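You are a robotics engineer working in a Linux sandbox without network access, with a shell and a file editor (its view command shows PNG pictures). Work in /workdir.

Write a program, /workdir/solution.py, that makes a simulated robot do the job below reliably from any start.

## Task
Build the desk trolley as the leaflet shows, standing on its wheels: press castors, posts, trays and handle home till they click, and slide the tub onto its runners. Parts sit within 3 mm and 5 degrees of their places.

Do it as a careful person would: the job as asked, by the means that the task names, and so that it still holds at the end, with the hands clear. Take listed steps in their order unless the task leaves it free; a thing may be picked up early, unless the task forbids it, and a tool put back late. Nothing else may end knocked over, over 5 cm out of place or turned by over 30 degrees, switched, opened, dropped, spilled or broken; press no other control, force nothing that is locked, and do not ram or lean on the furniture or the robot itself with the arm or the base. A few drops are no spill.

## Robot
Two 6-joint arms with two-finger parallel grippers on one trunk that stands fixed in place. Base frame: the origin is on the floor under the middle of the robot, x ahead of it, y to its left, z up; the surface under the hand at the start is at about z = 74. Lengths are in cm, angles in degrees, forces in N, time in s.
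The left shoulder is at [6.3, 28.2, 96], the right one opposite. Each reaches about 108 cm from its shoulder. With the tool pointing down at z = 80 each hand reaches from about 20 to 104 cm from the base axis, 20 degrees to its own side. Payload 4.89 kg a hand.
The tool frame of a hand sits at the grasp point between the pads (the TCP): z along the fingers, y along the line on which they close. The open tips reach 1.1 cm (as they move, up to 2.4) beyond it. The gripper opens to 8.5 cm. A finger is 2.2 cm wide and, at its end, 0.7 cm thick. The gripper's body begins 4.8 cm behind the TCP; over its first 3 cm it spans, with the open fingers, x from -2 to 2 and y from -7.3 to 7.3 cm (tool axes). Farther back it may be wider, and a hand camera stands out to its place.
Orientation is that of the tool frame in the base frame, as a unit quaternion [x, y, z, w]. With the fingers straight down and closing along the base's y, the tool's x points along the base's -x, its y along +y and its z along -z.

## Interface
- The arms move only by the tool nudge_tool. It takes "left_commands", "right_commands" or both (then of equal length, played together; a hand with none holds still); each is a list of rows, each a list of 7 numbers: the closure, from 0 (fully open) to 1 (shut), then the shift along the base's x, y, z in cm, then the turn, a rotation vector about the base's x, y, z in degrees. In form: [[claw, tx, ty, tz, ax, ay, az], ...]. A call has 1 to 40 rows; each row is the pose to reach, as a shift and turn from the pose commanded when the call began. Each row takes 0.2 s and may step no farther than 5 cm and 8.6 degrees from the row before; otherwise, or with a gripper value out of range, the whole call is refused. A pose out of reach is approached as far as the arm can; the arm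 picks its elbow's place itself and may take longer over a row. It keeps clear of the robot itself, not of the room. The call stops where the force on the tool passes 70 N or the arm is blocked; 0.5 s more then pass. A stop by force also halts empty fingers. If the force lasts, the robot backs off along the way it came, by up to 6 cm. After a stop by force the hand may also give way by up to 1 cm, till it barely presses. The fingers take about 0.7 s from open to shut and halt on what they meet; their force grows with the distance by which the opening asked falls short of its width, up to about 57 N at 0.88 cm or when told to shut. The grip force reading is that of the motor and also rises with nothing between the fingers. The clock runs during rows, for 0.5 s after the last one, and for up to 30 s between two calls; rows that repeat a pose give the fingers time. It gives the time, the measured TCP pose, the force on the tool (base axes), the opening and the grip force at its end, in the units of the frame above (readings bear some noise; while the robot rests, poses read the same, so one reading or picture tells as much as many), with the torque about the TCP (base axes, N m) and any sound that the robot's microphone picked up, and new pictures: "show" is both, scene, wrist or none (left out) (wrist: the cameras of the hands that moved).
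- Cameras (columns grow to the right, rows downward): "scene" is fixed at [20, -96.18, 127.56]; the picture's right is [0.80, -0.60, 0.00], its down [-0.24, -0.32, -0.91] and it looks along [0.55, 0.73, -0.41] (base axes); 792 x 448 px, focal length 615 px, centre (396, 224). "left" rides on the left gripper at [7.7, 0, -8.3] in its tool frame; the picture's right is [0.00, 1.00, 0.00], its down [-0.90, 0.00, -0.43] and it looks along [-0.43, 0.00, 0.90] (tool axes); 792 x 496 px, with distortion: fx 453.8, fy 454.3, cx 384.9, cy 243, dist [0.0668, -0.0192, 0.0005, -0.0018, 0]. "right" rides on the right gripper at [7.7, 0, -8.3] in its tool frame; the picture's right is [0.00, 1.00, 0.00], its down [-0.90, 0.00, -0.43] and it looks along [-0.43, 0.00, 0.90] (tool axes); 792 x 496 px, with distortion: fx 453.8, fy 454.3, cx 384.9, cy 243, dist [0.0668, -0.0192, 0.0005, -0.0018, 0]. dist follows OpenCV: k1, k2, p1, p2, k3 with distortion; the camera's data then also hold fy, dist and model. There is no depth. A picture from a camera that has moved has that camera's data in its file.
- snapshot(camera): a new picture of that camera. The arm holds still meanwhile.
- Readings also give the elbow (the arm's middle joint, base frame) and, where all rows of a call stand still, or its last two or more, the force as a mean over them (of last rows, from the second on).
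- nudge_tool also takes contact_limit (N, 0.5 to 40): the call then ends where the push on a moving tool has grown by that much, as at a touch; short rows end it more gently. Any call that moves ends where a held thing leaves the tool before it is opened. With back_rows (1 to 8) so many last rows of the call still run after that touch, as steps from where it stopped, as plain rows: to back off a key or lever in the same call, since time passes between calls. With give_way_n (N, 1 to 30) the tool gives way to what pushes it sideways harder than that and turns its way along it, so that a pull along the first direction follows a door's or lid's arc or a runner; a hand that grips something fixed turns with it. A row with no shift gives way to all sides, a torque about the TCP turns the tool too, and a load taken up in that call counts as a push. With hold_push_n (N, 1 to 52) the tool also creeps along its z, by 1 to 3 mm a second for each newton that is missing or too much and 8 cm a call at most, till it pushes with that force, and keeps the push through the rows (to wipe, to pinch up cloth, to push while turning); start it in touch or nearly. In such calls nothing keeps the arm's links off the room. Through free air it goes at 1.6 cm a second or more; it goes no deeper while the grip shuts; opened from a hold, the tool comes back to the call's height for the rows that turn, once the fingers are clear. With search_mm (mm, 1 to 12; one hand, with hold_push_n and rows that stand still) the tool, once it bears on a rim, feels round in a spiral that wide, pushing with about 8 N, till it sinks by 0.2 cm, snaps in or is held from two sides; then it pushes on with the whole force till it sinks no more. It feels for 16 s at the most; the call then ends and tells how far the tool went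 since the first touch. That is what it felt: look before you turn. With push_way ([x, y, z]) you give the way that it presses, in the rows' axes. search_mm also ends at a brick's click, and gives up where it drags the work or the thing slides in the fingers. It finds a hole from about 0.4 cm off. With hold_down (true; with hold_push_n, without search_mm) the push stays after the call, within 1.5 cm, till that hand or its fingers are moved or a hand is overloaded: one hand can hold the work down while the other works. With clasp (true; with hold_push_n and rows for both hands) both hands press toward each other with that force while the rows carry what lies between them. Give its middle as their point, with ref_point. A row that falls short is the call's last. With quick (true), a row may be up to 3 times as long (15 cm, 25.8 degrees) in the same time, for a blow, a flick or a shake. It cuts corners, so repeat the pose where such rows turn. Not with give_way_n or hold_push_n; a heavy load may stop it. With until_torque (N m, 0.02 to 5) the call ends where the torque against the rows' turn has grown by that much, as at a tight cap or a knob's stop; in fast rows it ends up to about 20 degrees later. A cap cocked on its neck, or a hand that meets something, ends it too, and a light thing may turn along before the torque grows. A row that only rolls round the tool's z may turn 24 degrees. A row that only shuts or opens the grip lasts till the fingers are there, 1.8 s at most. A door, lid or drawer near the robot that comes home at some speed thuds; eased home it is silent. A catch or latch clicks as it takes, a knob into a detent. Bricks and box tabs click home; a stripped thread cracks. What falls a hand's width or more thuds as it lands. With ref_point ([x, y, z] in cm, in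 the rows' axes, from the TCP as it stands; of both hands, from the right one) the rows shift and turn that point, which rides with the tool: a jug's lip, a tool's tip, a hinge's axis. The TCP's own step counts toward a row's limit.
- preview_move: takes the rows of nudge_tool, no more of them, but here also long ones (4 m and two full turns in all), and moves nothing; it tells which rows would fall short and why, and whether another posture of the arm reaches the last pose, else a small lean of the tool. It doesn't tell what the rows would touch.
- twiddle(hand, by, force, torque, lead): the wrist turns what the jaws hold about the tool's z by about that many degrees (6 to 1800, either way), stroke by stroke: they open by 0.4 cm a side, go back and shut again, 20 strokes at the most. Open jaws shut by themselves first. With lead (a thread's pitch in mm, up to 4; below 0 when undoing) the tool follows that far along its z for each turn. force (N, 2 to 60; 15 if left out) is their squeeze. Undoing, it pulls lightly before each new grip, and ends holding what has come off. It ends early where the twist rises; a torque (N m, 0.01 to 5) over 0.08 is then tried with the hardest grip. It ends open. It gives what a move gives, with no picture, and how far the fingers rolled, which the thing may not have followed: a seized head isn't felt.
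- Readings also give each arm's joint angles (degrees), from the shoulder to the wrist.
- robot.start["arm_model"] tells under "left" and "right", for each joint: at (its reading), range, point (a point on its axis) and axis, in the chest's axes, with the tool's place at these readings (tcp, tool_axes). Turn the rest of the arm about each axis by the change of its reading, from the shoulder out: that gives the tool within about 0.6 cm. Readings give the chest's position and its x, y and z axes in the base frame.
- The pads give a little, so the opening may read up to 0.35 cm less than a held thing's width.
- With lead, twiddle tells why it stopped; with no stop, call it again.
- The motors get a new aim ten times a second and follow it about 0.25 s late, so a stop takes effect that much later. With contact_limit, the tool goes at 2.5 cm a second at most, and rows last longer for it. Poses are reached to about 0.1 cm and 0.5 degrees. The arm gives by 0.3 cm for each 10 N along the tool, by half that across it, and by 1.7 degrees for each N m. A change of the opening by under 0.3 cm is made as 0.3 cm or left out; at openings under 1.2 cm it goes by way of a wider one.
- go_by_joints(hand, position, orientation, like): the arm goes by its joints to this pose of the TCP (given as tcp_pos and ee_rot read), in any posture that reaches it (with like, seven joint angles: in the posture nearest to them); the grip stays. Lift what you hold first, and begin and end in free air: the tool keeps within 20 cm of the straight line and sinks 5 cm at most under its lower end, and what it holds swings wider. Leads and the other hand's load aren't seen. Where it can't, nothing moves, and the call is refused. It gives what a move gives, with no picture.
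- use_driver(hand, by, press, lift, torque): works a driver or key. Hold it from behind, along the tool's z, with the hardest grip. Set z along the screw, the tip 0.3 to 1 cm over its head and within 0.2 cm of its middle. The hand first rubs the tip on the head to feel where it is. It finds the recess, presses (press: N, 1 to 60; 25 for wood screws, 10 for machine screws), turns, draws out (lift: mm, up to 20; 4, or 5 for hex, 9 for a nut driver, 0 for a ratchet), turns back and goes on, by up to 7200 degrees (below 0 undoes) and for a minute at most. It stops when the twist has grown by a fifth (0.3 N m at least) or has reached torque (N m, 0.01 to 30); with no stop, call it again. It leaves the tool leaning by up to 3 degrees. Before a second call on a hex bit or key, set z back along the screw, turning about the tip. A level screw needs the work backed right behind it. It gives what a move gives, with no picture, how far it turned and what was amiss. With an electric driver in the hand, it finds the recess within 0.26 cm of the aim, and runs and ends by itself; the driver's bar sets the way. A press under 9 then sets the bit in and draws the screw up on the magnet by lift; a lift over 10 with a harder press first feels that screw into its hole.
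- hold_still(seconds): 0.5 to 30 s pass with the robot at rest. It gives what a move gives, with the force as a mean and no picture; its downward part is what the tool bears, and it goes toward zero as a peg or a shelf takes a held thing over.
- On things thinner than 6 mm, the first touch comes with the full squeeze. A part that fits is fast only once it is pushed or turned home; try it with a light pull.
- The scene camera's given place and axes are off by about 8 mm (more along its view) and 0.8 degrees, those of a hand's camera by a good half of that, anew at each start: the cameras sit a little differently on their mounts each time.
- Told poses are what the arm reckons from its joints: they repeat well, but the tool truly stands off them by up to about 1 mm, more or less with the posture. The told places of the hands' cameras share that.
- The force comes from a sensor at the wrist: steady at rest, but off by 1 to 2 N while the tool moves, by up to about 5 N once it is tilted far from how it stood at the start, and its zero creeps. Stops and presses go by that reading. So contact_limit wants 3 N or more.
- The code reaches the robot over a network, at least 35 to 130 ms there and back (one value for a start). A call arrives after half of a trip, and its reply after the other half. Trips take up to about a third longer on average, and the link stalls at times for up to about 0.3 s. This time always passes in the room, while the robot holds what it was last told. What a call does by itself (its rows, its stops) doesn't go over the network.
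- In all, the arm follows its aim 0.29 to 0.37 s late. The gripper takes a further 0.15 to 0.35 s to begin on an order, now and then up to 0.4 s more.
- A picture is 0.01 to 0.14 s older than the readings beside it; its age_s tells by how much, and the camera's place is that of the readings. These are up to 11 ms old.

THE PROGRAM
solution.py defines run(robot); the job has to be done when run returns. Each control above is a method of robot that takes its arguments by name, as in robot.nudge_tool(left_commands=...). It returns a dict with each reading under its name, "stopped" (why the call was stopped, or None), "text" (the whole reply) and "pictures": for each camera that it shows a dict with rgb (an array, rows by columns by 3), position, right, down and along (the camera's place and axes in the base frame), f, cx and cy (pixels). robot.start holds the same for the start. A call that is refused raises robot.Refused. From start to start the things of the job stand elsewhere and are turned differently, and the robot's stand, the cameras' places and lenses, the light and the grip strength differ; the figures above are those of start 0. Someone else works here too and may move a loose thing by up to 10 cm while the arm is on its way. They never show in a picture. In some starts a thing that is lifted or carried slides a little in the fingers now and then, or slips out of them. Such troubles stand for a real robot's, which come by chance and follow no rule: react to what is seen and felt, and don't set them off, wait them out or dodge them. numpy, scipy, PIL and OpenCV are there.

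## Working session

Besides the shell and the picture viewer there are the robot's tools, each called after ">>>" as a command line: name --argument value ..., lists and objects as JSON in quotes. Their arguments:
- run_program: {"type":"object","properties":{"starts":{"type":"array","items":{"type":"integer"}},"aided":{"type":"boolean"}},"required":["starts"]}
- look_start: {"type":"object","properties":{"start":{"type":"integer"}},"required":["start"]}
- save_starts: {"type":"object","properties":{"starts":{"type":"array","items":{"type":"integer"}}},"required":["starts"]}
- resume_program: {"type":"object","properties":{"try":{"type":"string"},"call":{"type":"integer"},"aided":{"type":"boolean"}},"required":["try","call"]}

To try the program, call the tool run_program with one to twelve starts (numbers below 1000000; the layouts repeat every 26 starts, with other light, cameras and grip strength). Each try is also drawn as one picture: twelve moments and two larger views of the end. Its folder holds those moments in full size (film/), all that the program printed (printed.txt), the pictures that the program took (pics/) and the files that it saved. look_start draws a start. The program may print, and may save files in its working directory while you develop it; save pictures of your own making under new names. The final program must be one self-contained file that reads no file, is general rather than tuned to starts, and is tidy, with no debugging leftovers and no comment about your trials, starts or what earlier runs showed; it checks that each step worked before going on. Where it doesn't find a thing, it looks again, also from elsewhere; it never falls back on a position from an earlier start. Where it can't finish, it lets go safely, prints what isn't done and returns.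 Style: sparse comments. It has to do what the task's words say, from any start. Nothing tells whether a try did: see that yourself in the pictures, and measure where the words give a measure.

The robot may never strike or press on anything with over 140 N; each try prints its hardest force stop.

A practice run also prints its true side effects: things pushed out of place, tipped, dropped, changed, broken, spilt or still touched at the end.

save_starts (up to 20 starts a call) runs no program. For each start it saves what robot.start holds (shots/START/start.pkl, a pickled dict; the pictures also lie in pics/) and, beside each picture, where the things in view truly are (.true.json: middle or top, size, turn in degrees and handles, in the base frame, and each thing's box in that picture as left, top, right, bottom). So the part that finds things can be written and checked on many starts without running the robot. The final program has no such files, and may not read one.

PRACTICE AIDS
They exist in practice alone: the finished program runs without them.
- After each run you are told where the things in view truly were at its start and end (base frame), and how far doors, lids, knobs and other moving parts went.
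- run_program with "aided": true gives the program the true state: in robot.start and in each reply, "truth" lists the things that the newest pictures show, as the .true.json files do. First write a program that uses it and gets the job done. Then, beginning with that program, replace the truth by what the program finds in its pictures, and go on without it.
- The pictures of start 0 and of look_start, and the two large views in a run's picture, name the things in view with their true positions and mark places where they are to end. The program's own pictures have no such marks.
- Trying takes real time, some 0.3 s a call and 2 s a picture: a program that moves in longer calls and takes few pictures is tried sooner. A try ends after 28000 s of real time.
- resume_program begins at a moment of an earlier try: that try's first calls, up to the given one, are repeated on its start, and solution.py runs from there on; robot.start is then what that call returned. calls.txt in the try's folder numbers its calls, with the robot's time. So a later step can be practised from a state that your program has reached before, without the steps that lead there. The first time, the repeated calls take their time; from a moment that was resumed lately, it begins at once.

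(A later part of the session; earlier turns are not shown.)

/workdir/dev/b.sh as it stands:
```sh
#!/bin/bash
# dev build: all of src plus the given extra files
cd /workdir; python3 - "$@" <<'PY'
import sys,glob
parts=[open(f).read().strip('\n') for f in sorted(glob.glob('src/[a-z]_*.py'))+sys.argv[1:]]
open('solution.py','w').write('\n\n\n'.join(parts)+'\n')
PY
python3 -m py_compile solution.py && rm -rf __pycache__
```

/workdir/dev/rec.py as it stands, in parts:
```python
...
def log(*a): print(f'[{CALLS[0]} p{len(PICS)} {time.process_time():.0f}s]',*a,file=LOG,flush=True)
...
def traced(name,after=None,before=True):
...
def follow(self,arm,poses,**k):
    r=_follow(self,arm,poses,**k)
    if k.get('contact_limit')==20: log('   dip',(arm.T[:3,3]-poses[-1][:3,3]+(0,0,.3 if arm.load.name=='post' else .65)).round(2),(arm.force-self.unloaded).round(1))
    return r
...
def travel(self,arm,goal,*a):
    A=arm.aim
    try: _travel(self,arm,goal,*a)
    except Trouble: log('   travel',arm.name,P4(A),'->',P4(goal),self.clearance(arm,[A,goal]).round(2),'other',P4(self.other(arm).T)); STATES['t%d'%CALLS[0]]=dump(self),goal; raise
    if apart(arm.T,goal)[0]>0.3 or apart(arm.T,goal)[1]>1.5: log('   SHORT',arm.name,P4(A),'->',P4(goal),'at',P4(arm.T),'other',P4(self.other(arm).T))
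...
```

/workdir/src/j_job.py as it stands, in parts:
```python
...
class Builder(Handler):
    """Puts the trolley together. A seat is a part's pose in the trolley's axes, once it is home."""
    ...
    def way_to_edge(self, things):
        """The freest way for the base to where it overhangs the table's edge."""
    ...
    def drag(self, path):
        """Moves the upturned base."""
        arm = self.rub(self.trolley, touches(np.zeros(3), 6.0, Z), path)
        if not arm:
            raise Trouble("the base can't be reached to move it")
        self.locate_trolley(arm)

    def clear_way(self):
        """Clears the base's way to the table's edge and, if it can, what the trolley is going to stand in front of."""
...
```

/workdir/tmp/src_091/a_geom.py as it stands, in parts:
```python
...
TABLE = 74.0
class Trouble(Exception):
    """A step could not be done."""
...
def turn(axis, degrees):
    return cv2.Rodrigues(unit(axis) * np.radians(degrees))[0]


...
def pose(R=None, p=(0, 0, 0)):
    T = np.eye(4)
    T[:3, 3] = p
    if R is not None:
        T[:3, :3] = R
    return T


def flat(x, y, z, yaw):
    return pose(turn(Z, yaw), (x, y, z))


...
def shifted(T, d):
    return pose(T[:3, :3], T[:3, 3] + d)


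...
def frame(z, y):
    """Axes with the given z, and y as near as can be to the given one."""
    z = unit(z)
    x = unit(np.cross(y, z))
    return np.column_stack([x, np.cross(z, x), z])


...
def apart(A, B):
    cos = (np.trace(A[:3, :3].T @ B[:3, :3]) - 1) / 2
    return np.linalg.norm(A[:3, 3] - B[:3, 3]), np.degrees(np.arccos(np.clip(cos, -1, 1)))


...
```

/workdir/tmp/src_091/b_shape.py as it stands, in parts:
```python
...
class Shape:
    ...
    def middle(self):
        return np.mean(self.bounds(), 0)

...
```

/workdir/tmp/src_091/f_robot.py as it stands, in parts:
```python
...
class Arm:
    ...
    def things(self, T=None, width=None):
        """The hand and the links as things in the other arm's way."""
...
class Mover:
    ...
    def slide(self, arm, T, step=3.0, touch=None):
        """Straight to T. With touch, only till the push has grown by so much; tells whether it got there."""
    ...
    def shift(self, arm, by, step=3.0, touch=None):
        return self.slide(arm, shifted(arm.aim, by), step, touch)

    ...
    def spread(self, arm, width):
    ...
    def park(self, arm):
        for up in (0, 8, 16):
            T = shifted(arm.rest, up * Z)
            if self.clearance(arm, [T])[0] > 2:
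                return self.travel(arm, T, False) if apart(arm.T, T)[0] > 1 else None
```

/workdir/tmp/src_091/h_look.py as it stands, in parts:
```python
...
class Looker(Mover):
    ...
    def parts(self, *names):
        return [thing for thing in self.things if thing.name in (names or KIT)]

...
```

```bash
cd /workdir; cat > dev/twist.py <<'E'
# practice only: turns the base before the flip
MAXSTEP=5
_to=Builder.turn_over; N=[0]
def turn_over(self):
    N[0]+=1
    if N[0]>1: return _to(self)
    self.clear_way(); path=self.way_to_edge(self.things[1:])[1]; self.drag([T for T in path if T[0,3]>self.table.edge+9])
    c=self.trolley.middle; theta=[50,65,80,95,110][int(abs(self.parts('tub')[0].middle[1])*10)%5]; log('THETA',theta)
    arm=self.right; self.park(self.left); self.spread(arm,0.2)
    T=pose(frame(-Z,X),(c[0]-8.8,c[1]-5,TABLE+3.6)); pivot=c+(0,7,0)
    T=min((T,T@flat(0,0,0,180)),key=lambda T:apart(T,arm.rest)[1])
    self.travel(arm,shifted(T,9*Z)); self.slide(arm,T); T=shifted(T,1.0*X)
    self.follow(arm,[pose(turn(Z,a)@T[:3,:3],pivot+turn(Z,a)@(T[:3,3]-pivot)) for a in np.arange(0,theta+1,2.5)],contact_limit=25)
    self.shift(arm,-1.5*(turn(Z,theta)@X)); self.shift(arm,14*Z)
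    raise Trouble('go')
Builder.turn_over=turn_over
traced('carry_anyhow')
E
dev/b.sh dev/rec.py dev/twist.py
```

```text
(no output)
```

>>> run_program --starts '[1,2,4,8,11,17]' --aided true

```text
start 1: the program ran to its end; ended at 705 s after 378 calls; force stops 0; side effects: none; picture: runs/095_start1/film.png
truly, at the start (base frame, cm): desk trolley base middle [86.5, -11.5, 75.3], turned -90.0 degrees; small hanging tub middle [78.9, -60.9, 75.8], turned 1.0 degrees; small castor middle [74.2, -17.1, 74.7], turned -139.0 degrees; small castor middle [82.9, -43.4, 74.7], turned -149.0 degrees; small castor middle [70.7, -10.1, 74.7], turned 41.0 degrees; short post middle [72.2, 31.8, 79.5], turned -80.0 degrees; short post middle [73.0, 26.9, 79.5], turned -80.0 degrees; short post middle [73.9, 22.0, 79.5], turned -80.0 degrees; short post middle [74.7, 17.0, 79.5], turned -80.0 degrees; desk trolley shelf middle [95.5, 31.6, 75.3], turned -105.0 degrees; desk trolley top middle [97.8, -44.2, 75.8], turned -81.0 degrees; small push handle middle [99.2, -0.3, 75.7], turned 176.0 degrees; short post middle [77.5, 32.7, 79.5], turned -80.0 degrees; short post middle [78.3, 27.8, 79.5], turned -80.0 degrees; short post middle [79.2, 22.9, 79.5], turned -80.0 degrees; short post middle [80.0, 18.0, 79.5], turned -80.0 degrees
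truly, at the end (base frame, cm): desk trolley base middle [83.6, -11.8, 80.4], turned -91.0 degrees; small hanging tub middle [78.9, -60.9, 75.8], turned 1.0 degrees; small castor middle [89.4, -2.6, 78.2], turned 40.0 degrees; small castor middle [78.0, -2.5, 78.2], turned 137.0 degrees; small castor middle [77.8, -20.9, 78.2], turned -135.0 degrees; short post middle [72.2, 31.8, 79.5], turned -80.0 degrees; short post middle [73.0, 26.9, 79.5], turned -80.0 degrees; short post middle [73.9, 22.0, 79.5], turned -80.0 degrees; short post middle [74.7, 17.0, 79.5], turned -80.0 degrees; desk trolley shelf middle [95.5, 31.6, 75.3], turned -105.0 degrees; desk trolley top middle [97.8, -44.2, 75.8], turned -81.0 degrees; small push handle middle [79.4, 41.9, 75.7], turned 78.0 degrees; short post middle [77.5, 32.7, 79.5], turned -80.0 degrees; short post middle [78.3, 27.8, 79.5], turned -80.0 degrees; short post middle [79.2, 22.9, 79.5], turned -80.0 degrees; short post middle [80.0, 18.0, 79.5], turned -80.0 degrees
go

start 2: the program ran to its end; ended at 753 s after 404 calls; force stops 0; side effects: none; picture: runs/095_start2/film.png
truly, at the start (base frame, cm): desk trolley base middle [86.5, -21.5, 75.3], turned -90.0 degrees; small hanging tub middle [73.9, -60.9, 75.8], turned 111.0 degrees; small castor middle [85.5, -45.8, 74.7], turned 86.0 degrees; small castor middle [72.9, -15.9, 74.7], turned -122.0 degrees; small castor middle [68.6, -31.7, 74.7], turned 49.0 degrees; short post middle [70.9, 20.6, 79.5], turned -95.0 degrees; short post middle [70.4, 15.6, 79.5], turned -95.0 degrees; short post middle [70.0, 10.7, 79.5], turned -95.0 degrees; short post middle [69.5, 5.7, 79.5], turned -95.0 degrees; desk trolley shelf middle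 [93.0, 21.5, 75.3], turned -101.0 degrees; desk trolley top middle [95.1, -52.9, 75.8], turned 90.0 degrees; small push handle middle [79.9, -4.2, 76.0], turned 110.0 degrees; short post middle [76.2, 20.1, 79.5], turned -95.0 degrees; short post middle [75.8, 15.2, 79.5], turned -95.0 degrees; short post middle [75.4, 10.2, 79.5], turned -95.0 degrees; short post middle [74.9, 5.2, 79.5], turned -95.0 degrees
truly, at the end (base frame, cm): desk trolley base middle [83.3, -21.0, 80.4], turned -90.0 degrees; small hanging tub middle [73.9, -60.9, 75.8], turned 111.0 degrees; small castor middle [89.0, -11.8, 78.2], turned 38.0 degrees; short post middle [70.9, 20.6, 79.5], turned -95.0 degrees; short post middle [70.4, 15.6, 79.5], turned -95.0 degrees; short post middle [70.0, 10.7, 79.5], turned -95.0 degrees; short post middle [69.5, 5.7, 79.5], turned -95.0 degrees; desk trolley shelf middle [93.0, 21.5, 75.3], turned -101.0 degrees; desk trolley top middle [95.1, -52.9, 75.8], turned 90.0 degrees; small push handle middle [75.8, 32.7, 74.9], turned 103.0 degrees; short post middle [76.2, 20.1, 79.5], turned -95.0 degrees; short post middle [75.8, 15.2, 79.5], turned -95.0 degrees; short post middle [75.4, 10.2, 79.5], turned -95.0 degrees; short post middle [74.9, 5.2, 79.5], turned -95.0 degrees; small castor hood middle [89.6, -30.6, 76.2], turned to -15.9 degrees (shut 0.0, open 360.0); small castor wheel middle [89.7, -30.7, 75.5], turned to 17.2 degrees (shut 0.0, open 360.0)
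truly, parts that move: small castor hood turns from 0 (shut) to 360 (open) degrees: 111.8 at the start, -15.9 to 111.8 on the way, -15.9 at the end; small castor wheel turns from 0 (shut) to 360 (open) degrees: 17.2 at the start, 17.2 to 17.2 on the way, 17.2 at the end
go

start 4: the program ran to its end; ended at 663 s after 356 calls; force stops 0; side effects: none; picture: runs/095_start4/film.png
truly, at the start (base frame, cm): desk trolley base middle [76.5, -1.5, 75.3], turned -90.0 degrees; small hanging tub middle [69.4, -39.2, 75.8], turned 93.0 degrees; small castor middle [58.8, 4.9, 74.7], turned -106.0 degrees; small castor middle [76.0, -18.6, 74.7], turned 54.0 degrees; small castor middle [91.6, -7.5, 74.7], turned 40.0 degrees; small castor middle [58.3, -4.7, 74.7], turned 152.0 degrees; short post middle [59.6, 39.0, 79.5], turned -87.0 degrees; short post middle [59.8, 34.0, 79.5], turned -87.0 degrees; short post middle [60.1, 29.0, 79.5], turned -87.0 degrees; short post middle [60.3, 24.0, 79.5], turned -87.0 degrees; desk trolley shelf middle [84.4, 31.8, 75.3], turned 38.0 degrees; desk trolley top middle [86.9, -33.7, 75.8], turned -92.0 degrees; small push handle middle [66.5, 13.5, 78.3], turned -90.0 degrees; short post middle [65.0, 39.2, 79.5], turned -87.0 degrees; short post middle [65.2, 34.2, 79.5], turned -87.0 degrees; short post middle [65.5, 29.2, 79.5], turned -87.0 degrees
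truly, at the end (base frame, cm): desk trolley base middle [73.4, -1.0, 80.4], turned 90.0 degrees; small hanging tub middle [69.4, -39.2, 75.8], turned 93.0 degrees; short post middle [59.6, 39.0, 79.5], turned -87.0 degrees; short post middle [59.8, 34.0, 79.5], turned -87.0 degrees; short post middle [60.1, 29.0, 79.5], turned -87.0 degrees; short post middle [60.3, 24.0, 79.5], turned -87.0 degrees; desk trolley shelf middle [84.4, 31.8, 75.3], turned 38.0 degrees; desk trolley top middle [86.9, -33.7, 75.8], turned -92.0 degrees; small push handle middle [77.8, 46.0, 78.3], turned -81.0 degrees; short post middle [65.0, 39.2, 79.5], turned -87.0 degrees; short post middle [65.2, 34.2, 79.5], turned -87.0 degrees; short post middle [65.5, 29.2, 79.5], turned -87.0 degrees; short post middle [65.7, 24.3, 79.5], turned -87.0 degrees; small castor hood middle [79.0, 9.0, 76.2], turned to -60.3 degrees (shut 0.0, open 360.0); small castor wheel middle [79.0, 9.1, 75.5], turned to 20.5 degrees (shut 0.0, open 360.0); small castor hood middle [67.7, 9.0, 76.2], turned to 42.2 degrees (shut 0.0, open 360.0)
truly, parts that move: small castor hood turns from 0 (shut) to 360 (open) degrees: -60.3 at the start, -60.3 to -60.3 on the way, -60.3 at the end; small castor wheel turns from 0 (shut) to 360 (open) degrees: 20.5 at the start, 20.5 to 20.5 on the way, 20.5 at the end; small castor hood turns from 0 (shut) to 360 (open) degrees: 42.2 at the start, 42.2 to 42.2 on the way, 42.2 at the end
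go

start 8: the program ran to its end; ended at 940 s after 489 calls; force stops 0; side effects: none; picture: runs/095_start8/film.png
truly, at the start (base frame, cm): desk trolley base middle [86.5, -21.5, 75.3], turned -90.0 degrees; small hanging tub middle [77.9, -65.5, 75.8], turned 176.0 degrees; small castor middle [89.5, -37.1, 74.7], turned -84.0 degrees; small castor middle [67.9, -28.6, 74.7], turned -6.0 degrees; small castor middle [83.2, -34.7, 74.7], turned 160.0 degrees; small castor middle [76.2, -55.3, 74.7], turned -146.0 degrees; short post middle [70.1, 17.5, 79.5], turned -92.0 degrees; short post middle [69.9, 12.5, 79.5], turned -92.0 degrees; short post middle [69.8, 7.5, 79.5], turned -92.0 degrees; short post middle [69.6, 2.5, 79.5], turned -92.0 degrees; desk trolley shelf middle [97.9, 17.9, 75.3], turned 7.0 degrees; desk trolley top middle [101.6, -54.4, 75.8], turned -14.0 degrees; small push handle middle [78.1, -6.0, 78.3], turned -89.0 degrees; short post middle [75.5, 17.3, 79.5], turned -92.0 degrees; short post middle [75.3, 12.3, 79.5], turned -92.0 degrees; short post middle [75.1, 7.3, 79.5], turned -92.0 degrees
truly, at the end (base frame, cm): desk trolley base middle [83.6, -18.3, 80.4], turned 90.0 degrees; small hanging tub middle [77.9, -65.5, 75.8], turned 176.0 degrees; small castor middle [77.9, -9.1, 78.2], turned 130.0 degrees; small castor middle [77.9, -27.5, 78.2], turned -138.0 degrees; short post middle [70.1, 17.5, 79.5], turned -92.0 degrees; short post middle [69.9, 12.5, 79.5], turned -92.0 degrees; short post middle [69.8, 7.5, 79.5], turned -92.0 degrees; short post middle [69.6, 2.5, 79.5], turned -92.0 degrees; desk trolley shelf middle [97.9, 17.9, 75.3], turned 7.0 degrees; desk trolley top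 middle [101.6, -54.4, 75.8], turned -14.0 degrees; small push handle middle [88.8, 4.1, 78.3], turned -84.0 degrees; short post middle [75.5, 17.3, 79.5], turned -92.0 degrees; short post middle [75.3, 12.3, 79.5], turned -92.0 degrees; short post middle [75.1, 7.3, 79.5], turned -92.0 degrees; short post middle [75.0, 2.3, 79.5], turned -84.0 degrees; small castor hood middle [89.5, -28.2, 76.2], turned to 26.1 degrees (shut 0.0, open 360.0)
truly, parts that move: small castor wheel turns from 0 (shut) to 360 (open) degrees: 61.7 at the start, 61.7 to 72.5 on the way, 61.7 at the end; small castor hood turns from 0 (shut) to 360 (open) degrees: 55.9 at the start, 25.5 to 161 on the way, 26.1 at the end
the castor is not where it was
go
there is no room for the fingers at the base
there is no room for the fingers at the base

start 11: the program ran to its end; ended at 993 s after 525 calls; force stops 0; side effects: none; picture: runs/095_start11/film.png
truly, at the start (base frame, cm): desk trolley base middle [86.5, -6.5, 75.3], turned -90.0 degrees; small hanging tub middle [81.3, -46.9, 75.8], turned -81.0 degrees; small castor middle [73.0, -16.8, 74.7], turned 162.0 degrees; small castor middle [75.6, -6.2, 74.7], turned -92.0 degrees; short post middle [73.6, 38.6, 79.5], turned -89.0 degrees; short post middle [73.8, 33.6, 79.5], turned -89.0 degrees; short post middle [73.9, 28.6, 79.5], turned -89.0 degrees; short post middle [74.0, 23.6, 79.5], turned -89.0 degrees; desk trolley shelf middle [97.1, 28.4, 75.3], turned -102.0 degrees; desk trolley top middle [105.2, -42.0, 75.8], turned -150.0 degrees; small push handle middle [67.7, 5.1, 75.4], turned -130.0 degrees; short post middle [79.0, 38.7, 79.5], turned -89.0 degrees; short post middle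 [79.2, 33.7, 79.5], turned -89.0 degrees; short post middle [79.3, 28.7, 79.5], turned -89.0 degrees; short post middle [79.4, 23.7, 79.5], turned -89.0 degrees; post block middle [76.5, 31.2, 74.9], turned -89.0 degrees
truly, at the end (base frame, cm): small hanging tub middle [81.3, -46.9, 75.8], turned -81.0 degrees; short post middle [73.6, 38.6, 79.5], turned -89.0 degrees; short post middle [73.8, 33.6, 79.5], turned -89.0 degrees; short post middle [73.9, 28.6, 79.5], turned -89.0 degrees; short post middle [74.0, 23.6, 79.5], turned -89.0 degrees; desk trolley shelf middle [97.1, 28.4, 75.3], turned -102.0 degrees; desk trolley top middle [105.2, -42.0, 75.8], turned -150.0 degrees; small push handle middle [92.1, 46.7, 75.7], turned 103.0 degrees; short post middle [79.0, 38.7, 79.5], turned -89.0 degrees; short post middle [79.2, 33.7, 79.5], turned -89.0 degrees; short post middle [79.3, 28.7, 79.5], turned -89.0 degrees; short post middle [79.4, 23.7, 79.5], turned -89.0 degrees; post block middle [76.5, 31.2, 74.9], turned -89.0 degrees; castor block middle [74.5, -27.4, 74.8], turned -89.0 degrees
truly, parts that move: small castor wheel turns from 0 (shut) to 360 (open) degrees: -0.2 at the start, -1 to 75.5 on the way, 75.5 at the end; small castor hood turns from 0 (shut) to 360 (open) degrees: 0 at the start, 0 to 79.4 on the way, 79.4 at the end
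the castor or the trolley is not where it was
go
the trolley is not in view
the trolley is not in view
the trolley is not in view
the trolley is not in view
the trolley is not in view
the trolley is not in view
Not done: 8 x post, 1 x shelf, 1 x top, 1 x handle, 1 x tub

start 17: the program ran to its end; ended at 641 s after 350 calls; force stops 0; side effects: none; picture: runs/095_start17/film.png
truly, at the start (base frame, cm): desk trolley base middle [86.5, -1.5, 75.3], turned -90.0 degrees; small hanging tub middle [73.9, -50.7, 75.8], turned -167.0 degrees; small castor middle [75.7, -3.7, 74.7], turned -77.0 degrees; small castor middle [77.5, -33.6, 74.7], turned -139.0 degrees; small castor middle [65.1, -23.4, 74.6], turned 19.0 degrees; small castor middle [70.1, 0.1, 74.7], turned -80.0 degrees; short post middle [71.2, 42.9, 79.5], turned -96.0 degrees; short post middle [70.7, 37.9, 79.5], turned -96.0 degrees; short post middle [70.2, 32.9, 79.5], turned -96.0 degrees; short post middle [69.7, 28.0, 79.5], turned -96.0 degrees; desk trolley shelf middle [98.2, 36.1, 75.3], turned 68.0 degrees; desk trolley top middle [95.1, -29.7, 75.8], turned -22.0 degrees; small push handle middle [101.7, 9.6, 75.7], turned -22.0 degrees; short post middle [76.6, 42.3, 79.5], turned -96.0 degrees; short post middle [76.1, 37.4, 79.5], turned -96.0 degrees; short post middle [75.6, 32.4, 79.5], turned -96.0 degrees
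truly, at the end (base frame, cm): desk trolley base middle [83.7, -0.3, 80.4], turned 90.0 degrees; small hanging tub middle [73.9, -50.7, 75.8], turned -167.0 degrees; small castor middle [77.9, 8.9, 78.2], turned 132.0 degrees; small castor middle [78.0, -9.5, 78.2], turned -135.0 degrees; short post middle [71.2, 42.9, 79.5], turned -96.0 degrees; short post middle [70.7, 37.9, 79.5], turned -96.0 degrees; short post middle [70.2, 32.9, 79.5], turned -96.0 degrees; short post middle [69.7, 28.0, 79.5], turned -96.0 degrees; desk trolley shelf middle [98.2, 36.1, 75.3], turned 68.0 degrees; desk trolley top middle [95.1, -29.7, 75.8], turned -22.0 degrees; small push handle middle [106.7, 20.6, 75.7], turned -22.0 degrees; short post middle [76.6, 42.3, 79.5], turned -96.0 degrees; short post middle [76.1, 37.4, 79.5], turned -96.0 degrees; short post middle [75.6, 32.4, 79.5], turned -96.0 degrees; short post middle [75.1, 27.4, 79.5], turned -96.0 degrees; small castor hood middle [77.4, -10.0, 76.2], turned to 8.4 degrees (shut 0.0, open 360.0)
truly, parts that move: small castor hood turns from 0 (shut) to 360 (open) degrees: 8.4 at the start, 8.4 to 8.4 on the way, 8.4 at the end
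go
```

```bash
cd /workdir/runs; for s in 1 2 4 8 11 17; do echo "--- $s"; grep -A40 THETA 095_start$s/log.txt | grep -E 'THETA|anyhow|take_stock|approach|find_in_hand|thud|STOP|locate_tr|!!' | sed -E 's/shelf\(.*//' | cut -c1-170 | head -11; done
```

```text
--- 1
[258 p55 51s] THETA 95
[291 p67 60s]    take_stock -> base(89.87 -2.34 76.61 y132.6 t180.0) 
[305 p71 61s]    approach -> left handle(95.47 12.74 76.70 y-177.5 t133.4) G(w2.0 o3.4 c-0.02) tool (95.08 7.11 77.42 y-177.6 t166.6) pics [70] scores [0.7]
[312 p71 62s]    STOP row 13 (left hand): touch; the  [73.43, 41.12, 77.33] [-0.4, -0.9, 0.3]
[323 p72 63s]    approach -> right base(89.86 -2.36 76.64 y132.6 t179.9) G(w6.0 o6.0 c0.32) tool (89.73 -2.50 79.26 y-122.7 t171.9) pics [71] scores [0.87]
[329 p72 63s]    STOP row 2 (right hand): the held th [67.62, -11.48, 79.94] [0.5, 0.3, -0.9]
[333 p73 63s]    locate_trolley -> base(68.49 -11.81 76.66 y133.0 t179.9) pics [72] scores [0.93]
[333 p73 63s] carry_anyhow
[341 p74 64s]    approach -> left base(68.60 -11.80 76.63 y133.2 t179.8) G(w2.5 o4.6 c1.40) tool (62.07 -4.27 75.38 y-160.9 t89.7) pics [73] scores [0.78]
[349 p75 65s]    find_in_hand -> (77.50 -11.73 88.91 y150.5 t0.4) was base(77.51 -11.76 89.10 y150.1 t0.1) pics [74] scores [0.89]
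[351 p75 65s]    STOP row 12 (left hand): touch; the  [68.83, -7.22, 80.39] [2.9, -5.0, 1.4]
--- 2
[284 p59 59s] THETA 110
[317 p71 68s]    take_stock -> base(88.67 -12.67 76.62 y133.0 t180.0) 
[330 p75 69s]    approach -> left handle(86.33 0.04 75.39 y55.5 t67.3) G(w1.6 o3.4 c0.84) tool (83.32 5.64 78.02 y-125.0 t172.6) pics [74] scores [0.88]
[337 p75 70s]    STOP row 12 (left hand): touch; the  [70.25, 31.39, 77.77] [-1.0, 1.0, -0.4]
[348 p76 70s]    approach -> right base(88.74 -12.73 76.65 y132.9 t180.0) G(w6.0 o6.0 c0.00) tool (88.74 -12.78 79.13 y132.9 t179.4) pics [75] scores [0.9]
[357 p77 71s]    locate_trolley -> base(68.21 -20.91 76.66 y133.4 t180.0) pics [76] scores [0.95]
[357 p77 71s] carry_anyhow
[367 p78 72s]    approach -> left base(68.27 -20.88 76.73 y133.5 t179.9) G(w2.5 o4.6 c1.00) tool (61.35 -13.71 75.40 y-136.5 t90.2) pics [77] scores [0.78]
[375 p79 73s]    find_in_hand -> (77.28 -20.91 89.00 y165.4 t1.0) was base(77.28 -20.96 89.07 y165.1 t0.2) pics [78] scores [0.92]
[377 p79 73s]    STOP row 13 (left hand): touch; the  [67.52, -18.35, 80.26] [-1.3, -2.3, 2.2]
[384 p80 73s]    locate_trolley -> base(77.17 -20.95 79.12 y165.6 t0.0) pics [79] scores [0.9]
--- 4
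[235 p52 46s] THETA 65
[269 p64 53s]    take_stock -> base(75.20 2.65 76.61 y124.3 t180.0) 
[281 p68 55s]    approach -> left handle(66.43 15.88 76.01 y-79.9 t0.4) G(w1.6 o3.4 c0.40) tool (60.91 14.67 80.01 y-79.8 t149.9) pics [67] scores [0.79]
[288 p68 56s]    STOP row 10 (left hand): touch; the  [71.87, 46.36, 79.9] [-0.5, -0.8, -0.9]
[302 p69 57s]    approach -> left base(75.31 2.20 76.64 y123.3 t180.0) G(w6.0 o6.0 c0.00) tool (75.28 2.10 79.10 y123.0 t180.0) pics [68] scores [0.91]
[307 p69 57s]    STOP row 2 (left hand): the held thi [57.4, -1.41, 79.84] [-0.7, 0.4, -0.6]
[311 p70 57s]    locate_trolley -> base(57.64 -1.20 76.67 y124.1 t180.0) pics [69] scores [0.96]
[311 p70 57s] carry_anyhow
[319 p71 59s]    approach -> left base(57.70 -1.22 76.61 y124.6 t179.9) G(w2.5 o4.6 c0.80) tool (51.64 -4.24 75.31 y-91.6 t90.0) pics [70] scores [0.78]
[327 p72 60s]    find_in_hand -> (65.14 -1.03 88.95 y-119.3 t0.3) was base(65.16 -1.22 89.08 y-120.0 t0.1) pics [71] scores [0.89]
[329 p72 60s]    STOP row 12 (left hand): touch; the  [58.93, 1.35, 80.33] [-2.5, 0.1, -0.6]
--- 8
[297 p72 75s] THETA 50
[330 p84 82s]    take_stock -> base(83.51 -19.28 76.60 y113.3 t180.0) 
[345 p88 84s]    approach -> left handle(78.21 -4.43 75.99 y-87.1 t5.1) G(w1.6 o3.4 c0.40) tool (83.84 -3.98 79.94 y-87.4 t144.7) pics [87] scores [0.75]
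[352 p88 85s]    STOP row 11 (left hand): touch; the  [94.39, 6.14, 79.8] [0.6, 0.0, 0.4]
[363 p89 85s]    approach -> right base(83.63 -19.69 76.60 y112.4 t179.9) G(w6.0 o6.0 c0.00) tool (83.56 -19.75 79.09 y112.8 t179.9) pics [88] scores [0.91]
[371 p90 86s]    locate_trolley -> base(68.00 -21.21 76.64 y113.1 t179.9) pics [89] scores [0.86]
[378 p91 86s] !! approach there is no room for the fingers at the base pics [90] scores [0.79]
[408 p103 93s]    take_stock -> base(67.98 -21.23 76.56 y113.1 t180.0) 
[413 p104 95s] !! approach there is no room for the fingers at the base pics [103] scores [0.77]
[443 p116 100s]    take_stock -> base(67.98 -21.24 76.59 y113.1 t180.0) 
[452 p117 101s]    approach -> left base(68.06 -21.24 76.63 y113.1 t179.8) G(w2.5 o4.6 c0.40) tool (61.99 -23.27 75.25 y89.1 t89.8) pics [116] scores [0.82]
--- 11
[319 p77 80s] THETA 95
[353 p89 87s]    take_stock -> base(100.30 -7.22 76.61 y112.2 t180.0) 
[360 p90 87s]    approach -> right base(100.27 -7.25 76.62 y112.1 t179.9) G(w6.0 o6.0 c1.00) tool (99.56 -7.47 79.38 y-157.7 t155.0) pics [89] scores [0.78]
[369 p91 87s]    locate_trolley -> base(67.85 -6.22 76.61 y112.1 t179.9) pics [90] scores [0.93]
[377 p92 88s]    approach -> right base(67.92 -6.21 76.65 y111.9 t180.0) G(w2.5 o4.6 c0.40) tool (61.75 -8.17 75.27 y-92.1 t89.9) pics [91] scores [0.9]
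[385 p93 89s]    find_in_hand -> (75.57 -6.05 89.06 y-90.2 t0.2) was base(75.66 -6.15 89.01 y-89.7 t0.1) pics [92] scores [0.88]
[387 p93 89s]    STOP row 12 (right hand): touch; the [69.17, -6.69, 80.35] [2.7, -4.7, 4.7]
[392 p93 89s]    heard: thud, thud, thud, thud
[393 p94 91s] !! locate_trolley the trolley is not in view pics [93] scores [0.29]
[420 p106 103s] !! take_stock the trolley is not in view pics [100, 95, 94, 101] scores [0.17]
[446 p118 115s] !! take_stock the trolley is not in view pics [112] scores [0.19]
--- 17
[255 p56 49s] THETA 80
[291 p68 55s]    take_stock -> base(88.42 5.39 76.62 y130.1 t180.0) 
[298 p69 56s]    approach -> left base(88.46 5.35 76.62 y130.1 t179.9) G(w6.0 o6.0 c0.00) tool (88.47 5.41 79.11 y130.3 t179.5) pics [68] scores [0.91]
[306 p70 56s]    locate_trolley -> base(68.02 -0.41 76.64 y130.0 t180.0) pics [69] scores [0.96]
[313 p71 56s]    approach -> right base(68.07 -0.31 76.64 y129.8 t180.0) G(w2.5 o4.6 c0.80) tool (62.08 -3.33 75.27 y153.9 t90.2) pics [70] scores [0.8]
[323 p72 57s]    find_in_hand -> (75.48 -0.40 89.10 y-80.2 t0.6) was base(75.53 -0.44 89.05 y-80.0 t0.1) pics [71] scores [0.89]
[325 p72 57s]    STOP row 12 (right hand): touch; the [69.42, -2.97, 80.4] [2.6, -0.9, -1.7]
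[331 p73 57s]    locate_trolley -> base(75.60 -0.33 79.13 y-80.2 t0.0) pics [72] scores [0.86]
[339 p74 58s]    approach -> left base(75.59 -0.34 79.16 y-80.3 t0.1) G(w0.6 o3.0 c0.29) tool (69.23 -1.65 82.63 y99.6 t175.1) pics [73] scores [0.8]
[344 p74 58s]    STOP row 12 (left hand): touch; the  [77.18, -0.59, 82.57] [0.0, -0.4, -1.2]
[350 p75 58s]    locate_trolley -> base(83.71 -0.30 79.10 y-89.6 t0.0) pics [74] scores [0.86]
```

```bash
cd /workdir; ls; wc -l src/*.py; cat dev/b.sh; ls runs | tail -20; ls runs/095_start11
```

```text
dev
pics
runs
shots
solution.py
src
start0
tmp
   120 src/a_geom.py
   148 src/b_shape.py
    91 src/c_kin.py
   310 src/d_vision.py
   157 src/e_parts.py
   302 src/f_robot.py
   445 src/g_find.py
   291 src/h_look.py
   374 src/i_grasp.py
   708 src/j_job.py
  2946 total
#!/bin/bash
# dev build: all of src plus the given extra files
cd /workdir; python3 - "$@" <<'PY'
import sys,glob
parts=[open(f).read().strip('\n') for f in sorted(glob.glob('src/[a-z]_*.py'))+sys.argv[1:]]
open('solution.py','w').write('\n\n\n'.join(parts)+'\n')
PY
python3 -m py_compile solution.py && rm -rf __pycache__
091_start17
091_start19
091_start3
091_start5
091_start7
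091_start9
092_start15
093_start15
094_start0
094_start10
094_start2
094_start4
094_start6
094_start8
095_start1
095_start11
095_start17
095_start2
095_start4
095_start8
calls.txt
film
film.png
log.txt
pics
pics.bin
pics.pkl
printed.txt
solution.py
states.pkl
```

```bash
cd /workdir; tail -60 runs/095_start11/log.txt | cut -c1-260; sed -n 380,400p runs/095_start11/calls.txt | cut -c1-260
```

```text
[237 p65 73s] == step 4 wall 427
[237 p65 73s] mount_castor [ 9.2 -5.7  0. ]
[244 p68 76s]    examine -> castor(89.17 -30.61 74.88 y-26.4 t65.0) pics [67, 65, 66] scores [0.73]
[252 p69 76s]    approach -> right castor(89.21 -30.59 74.74 y-25.7 t65.5) G(w3.1 o4.6 c1.00) tool (88.74 -33.36 76.82 y66.2 t149.7) pics [68] scores [0.81]
[254 p69 76s]    close -> 3.37
[264 p71 77s]    measure -> castor(86.93 -1.61 81.41 y133.3 t1.5) base(92.43 -10.96 76.55 y89.0 t179.6) hold [ 1.18 -0.89  3.07]  pics [69, 70] scores [0.76, 0.77]
[268 p71 77s]    dip [-0.01 -0.04  0.65] [ 0.1  0.  -0.1]
[269 p71 77s]    insert -> [-0.   -0.05  0.19] [-0.2 -0.2  0.4] tool (85.72 -1.65 81.26 y-136.0 t145.3)
[274 p71 77s]    heard: snap
[274 p71 77s]    relax (85.70 -1.65 81.07 y-135.8 t144.2) [-5.6 -1.7 26.1] True
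[277 p71 77s] == step 5 wall 480
[277 p71 77s] clear_way
[277 p71 78s] clear_away handle(69.24 7.43 75.71 y-129.9 t124.2) lane(64.60 -8.96 74.00 y0.0 t0.0)
[285 p74 78s]    examine -> handle(69.27 7.42 75.78 y-129.9 t124.8) pics [71, 73, 72] scores [0.73]
[292 p75 78s]    approach -> left handle(69.17 7.38 75.90 y-130.4 t124.7) G(w2.0 o3.4 c0.14) tool (73.51 3.83 77.42 y-123.7 t173.2) pics [74] scores [0.69]
[294 p75 78s]    close -> 2.0
[295 p75 78s] put_aside left  None
[295 p75 79s] set_down left (92.49 44.04 76.49 y94.6 t124.7)
[299 p75 79s]    relax (87.02 43.48 77.94 y101.2 t173.4) [-0.7  1.6  4.7] True
[303 p75 79s] drag 
[303 p75 79s] rub base(92.43 -10.96 76.55 y89.0 t179.6)  
[310 p76 80s]    approach -> right base(92.44 -11.00 76.57 y89.4 t179.7) G(w6.0 o6.0 c0.32) tool (92.17 -10.90 79.19 y149.3 t172.1) pics [75] scores [0.77]
[314 p76 80s]    bear_on -> (92.16 -10.92 78.63 y149.7 t172.2) [-3.3 -1.2 10.8]
[315 p76 80s]    STOP row 2 (right hand): the held th [92.25, -9.41, 78.63] [0.5, 0.6, 2.3]
[319 p77 80s]    locate_trolley -> base(92.64 -9.36 76.63 y89.0 t179.8) pics [76] scores [0.93]
[319 p77 80s] THETA 95
[324 p77 80s]    TEXT right hand : row 19 (row 19: joint 3 at its end (1 is at the shoulder); short by 0.7 cm and 2.0 degrees) [94.96, -16.53, 77.56] [7.7, 85.2, 0.0, 1.5, 87.0, 90.2, -125.1]
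[326 p77 80s]    TEXT right hand : row 3 (row 3: joint 3 at its end (1 is at the shoulder); short by 2.8 cm and 0.0 degrees) [94.95, -18.07, 83.16] [6.7, 81.5, 0.0, 1.1, 83.2, 90.2, -126.1]
[326 p77 80s] recover
[353 p89 87s]    take_stock -> base(100.30 -7.22 76.61 y112.2 t180.0) shelf(97.10 28.46 74.00 y78.0 t0.1) top(105.16 -41.97 75.13 y-149.9 t0.0) tub(81.28 -46.86 74.03 y99.0 t0.1) handle(92.63 43.92 76.48 y95.5 t124.7) 3 8
[353 p89 87s] turn_over
[353 p89 87s] clear_way
[353 p89 87s] carry_base  
[353 p89 87s] drag 
[353 p89 87s] rub base(100.30 -7.22 76.61 y112.2 t180.0)  
[360 p90 87s]    approach -> right base(100.27 -7.25 76.62 y112.1 t179.9) G(w6.0 o6.0 c1.00) tool (99.56 -7.47 79.38 y-157.7 t155.0) pics [89] scores [0.78]
[364 p90 87s]    bear_on -> (99.57 -7.51 78.74 y-157.7 t154.8) [-2.5 -1.  10.6]
[369 p91 87s]    locate_trolley -> base(67.85 -6.22 76.61 y112.1 t179.9) pics [90] scores [0.93]
[369 p91 87s] clear_way
[369 p91 87s] carry_base  
[377 p92 88s]    approach -> right base(67.92 -6.21 76.65 y111.9 t180.0) G(w2.5 o4.6 c0.40) tool (61.75 -8.17 75.27 y-92.1 t89.9) pics [91] scores [0.9]
[379 p92 88s]    close -> 2.55
[385 p93 89s]    find_in_hand -> (75.57 -6.05 89.06 y-90.2 t0.2) was base(75.66 -6.15 89.01 y-89.7 t0.1) pics [92] scores [0.88]
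[385 p93 89s] set_down right (75.60 -6.22 79.08 y-90.0 t0.0)
[387 p93 89s]    STOP row 12 (right hand): touch; the [69.17, -6.69, 80.35] [2.7, -4.7, 4.7]
[387 p93 89s]    relax (69.14 -6.67 80.38 y113.6 t90.1) [ 2.3 -3.5  4.7] True
[392 p93 89s]    heard: thud, thud, thud, thud
[393 p94 91s] !! locate_trolley the trolley is not in view pics [93] scores [0.29]
[393 p94 91s] recover
[420 p106 103s] !! take_stock the trolley is not in view pics [100, 95, 94, 101] scores [0.17]
[420 p106 103s] recover
[446 p118 115s] !! take_stock the trolley is not in view pics [112] scores [0.19]
[446 p118 115s] recover
[472 p130 124s] !! take_stock the trolley is not in view pics [124] scores [0.11]
[472 p130 124s] recover
[498 p142 134s] !! take_stock the trolley is not in view pics [136] scores [0.41]
[498 p142 134s] recover
[524 p154 143s] !! take_stock the trolley is not in view pics [143, 148, 144, 142] scores [0.21]
[524 p154 143s] !! persist giving up pics [143, 148, 144, 142] scores [0.21]
[525 p154 143s] end
380 719.9 s nudge_tool
381 721.6 s nudge_tool
382 727.0 s nudge_tool
383 729.0 s nudge_tool
384 732.5 s nudge_tool
385 732.6 s snapshot
386 734.7 s nudge_tool
387 737.9 s nudge_tool
388 739.0 s nudge_tool
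389 741.2 s nudge_tool
390 743.0 s nudge_tool
391 744.5 s nudge_tool
392 749.1 s nudge_tool
393 749.2 s snapshot
394 755.8 s nudge_tool
395 757.9 s nudge_tool
396 760.1 s nudge_tool
397 760.2 s snapshot
398 762.4 s nudge_tool
399 762.5 s snapshot
400 764.7 s nudge_tool
```

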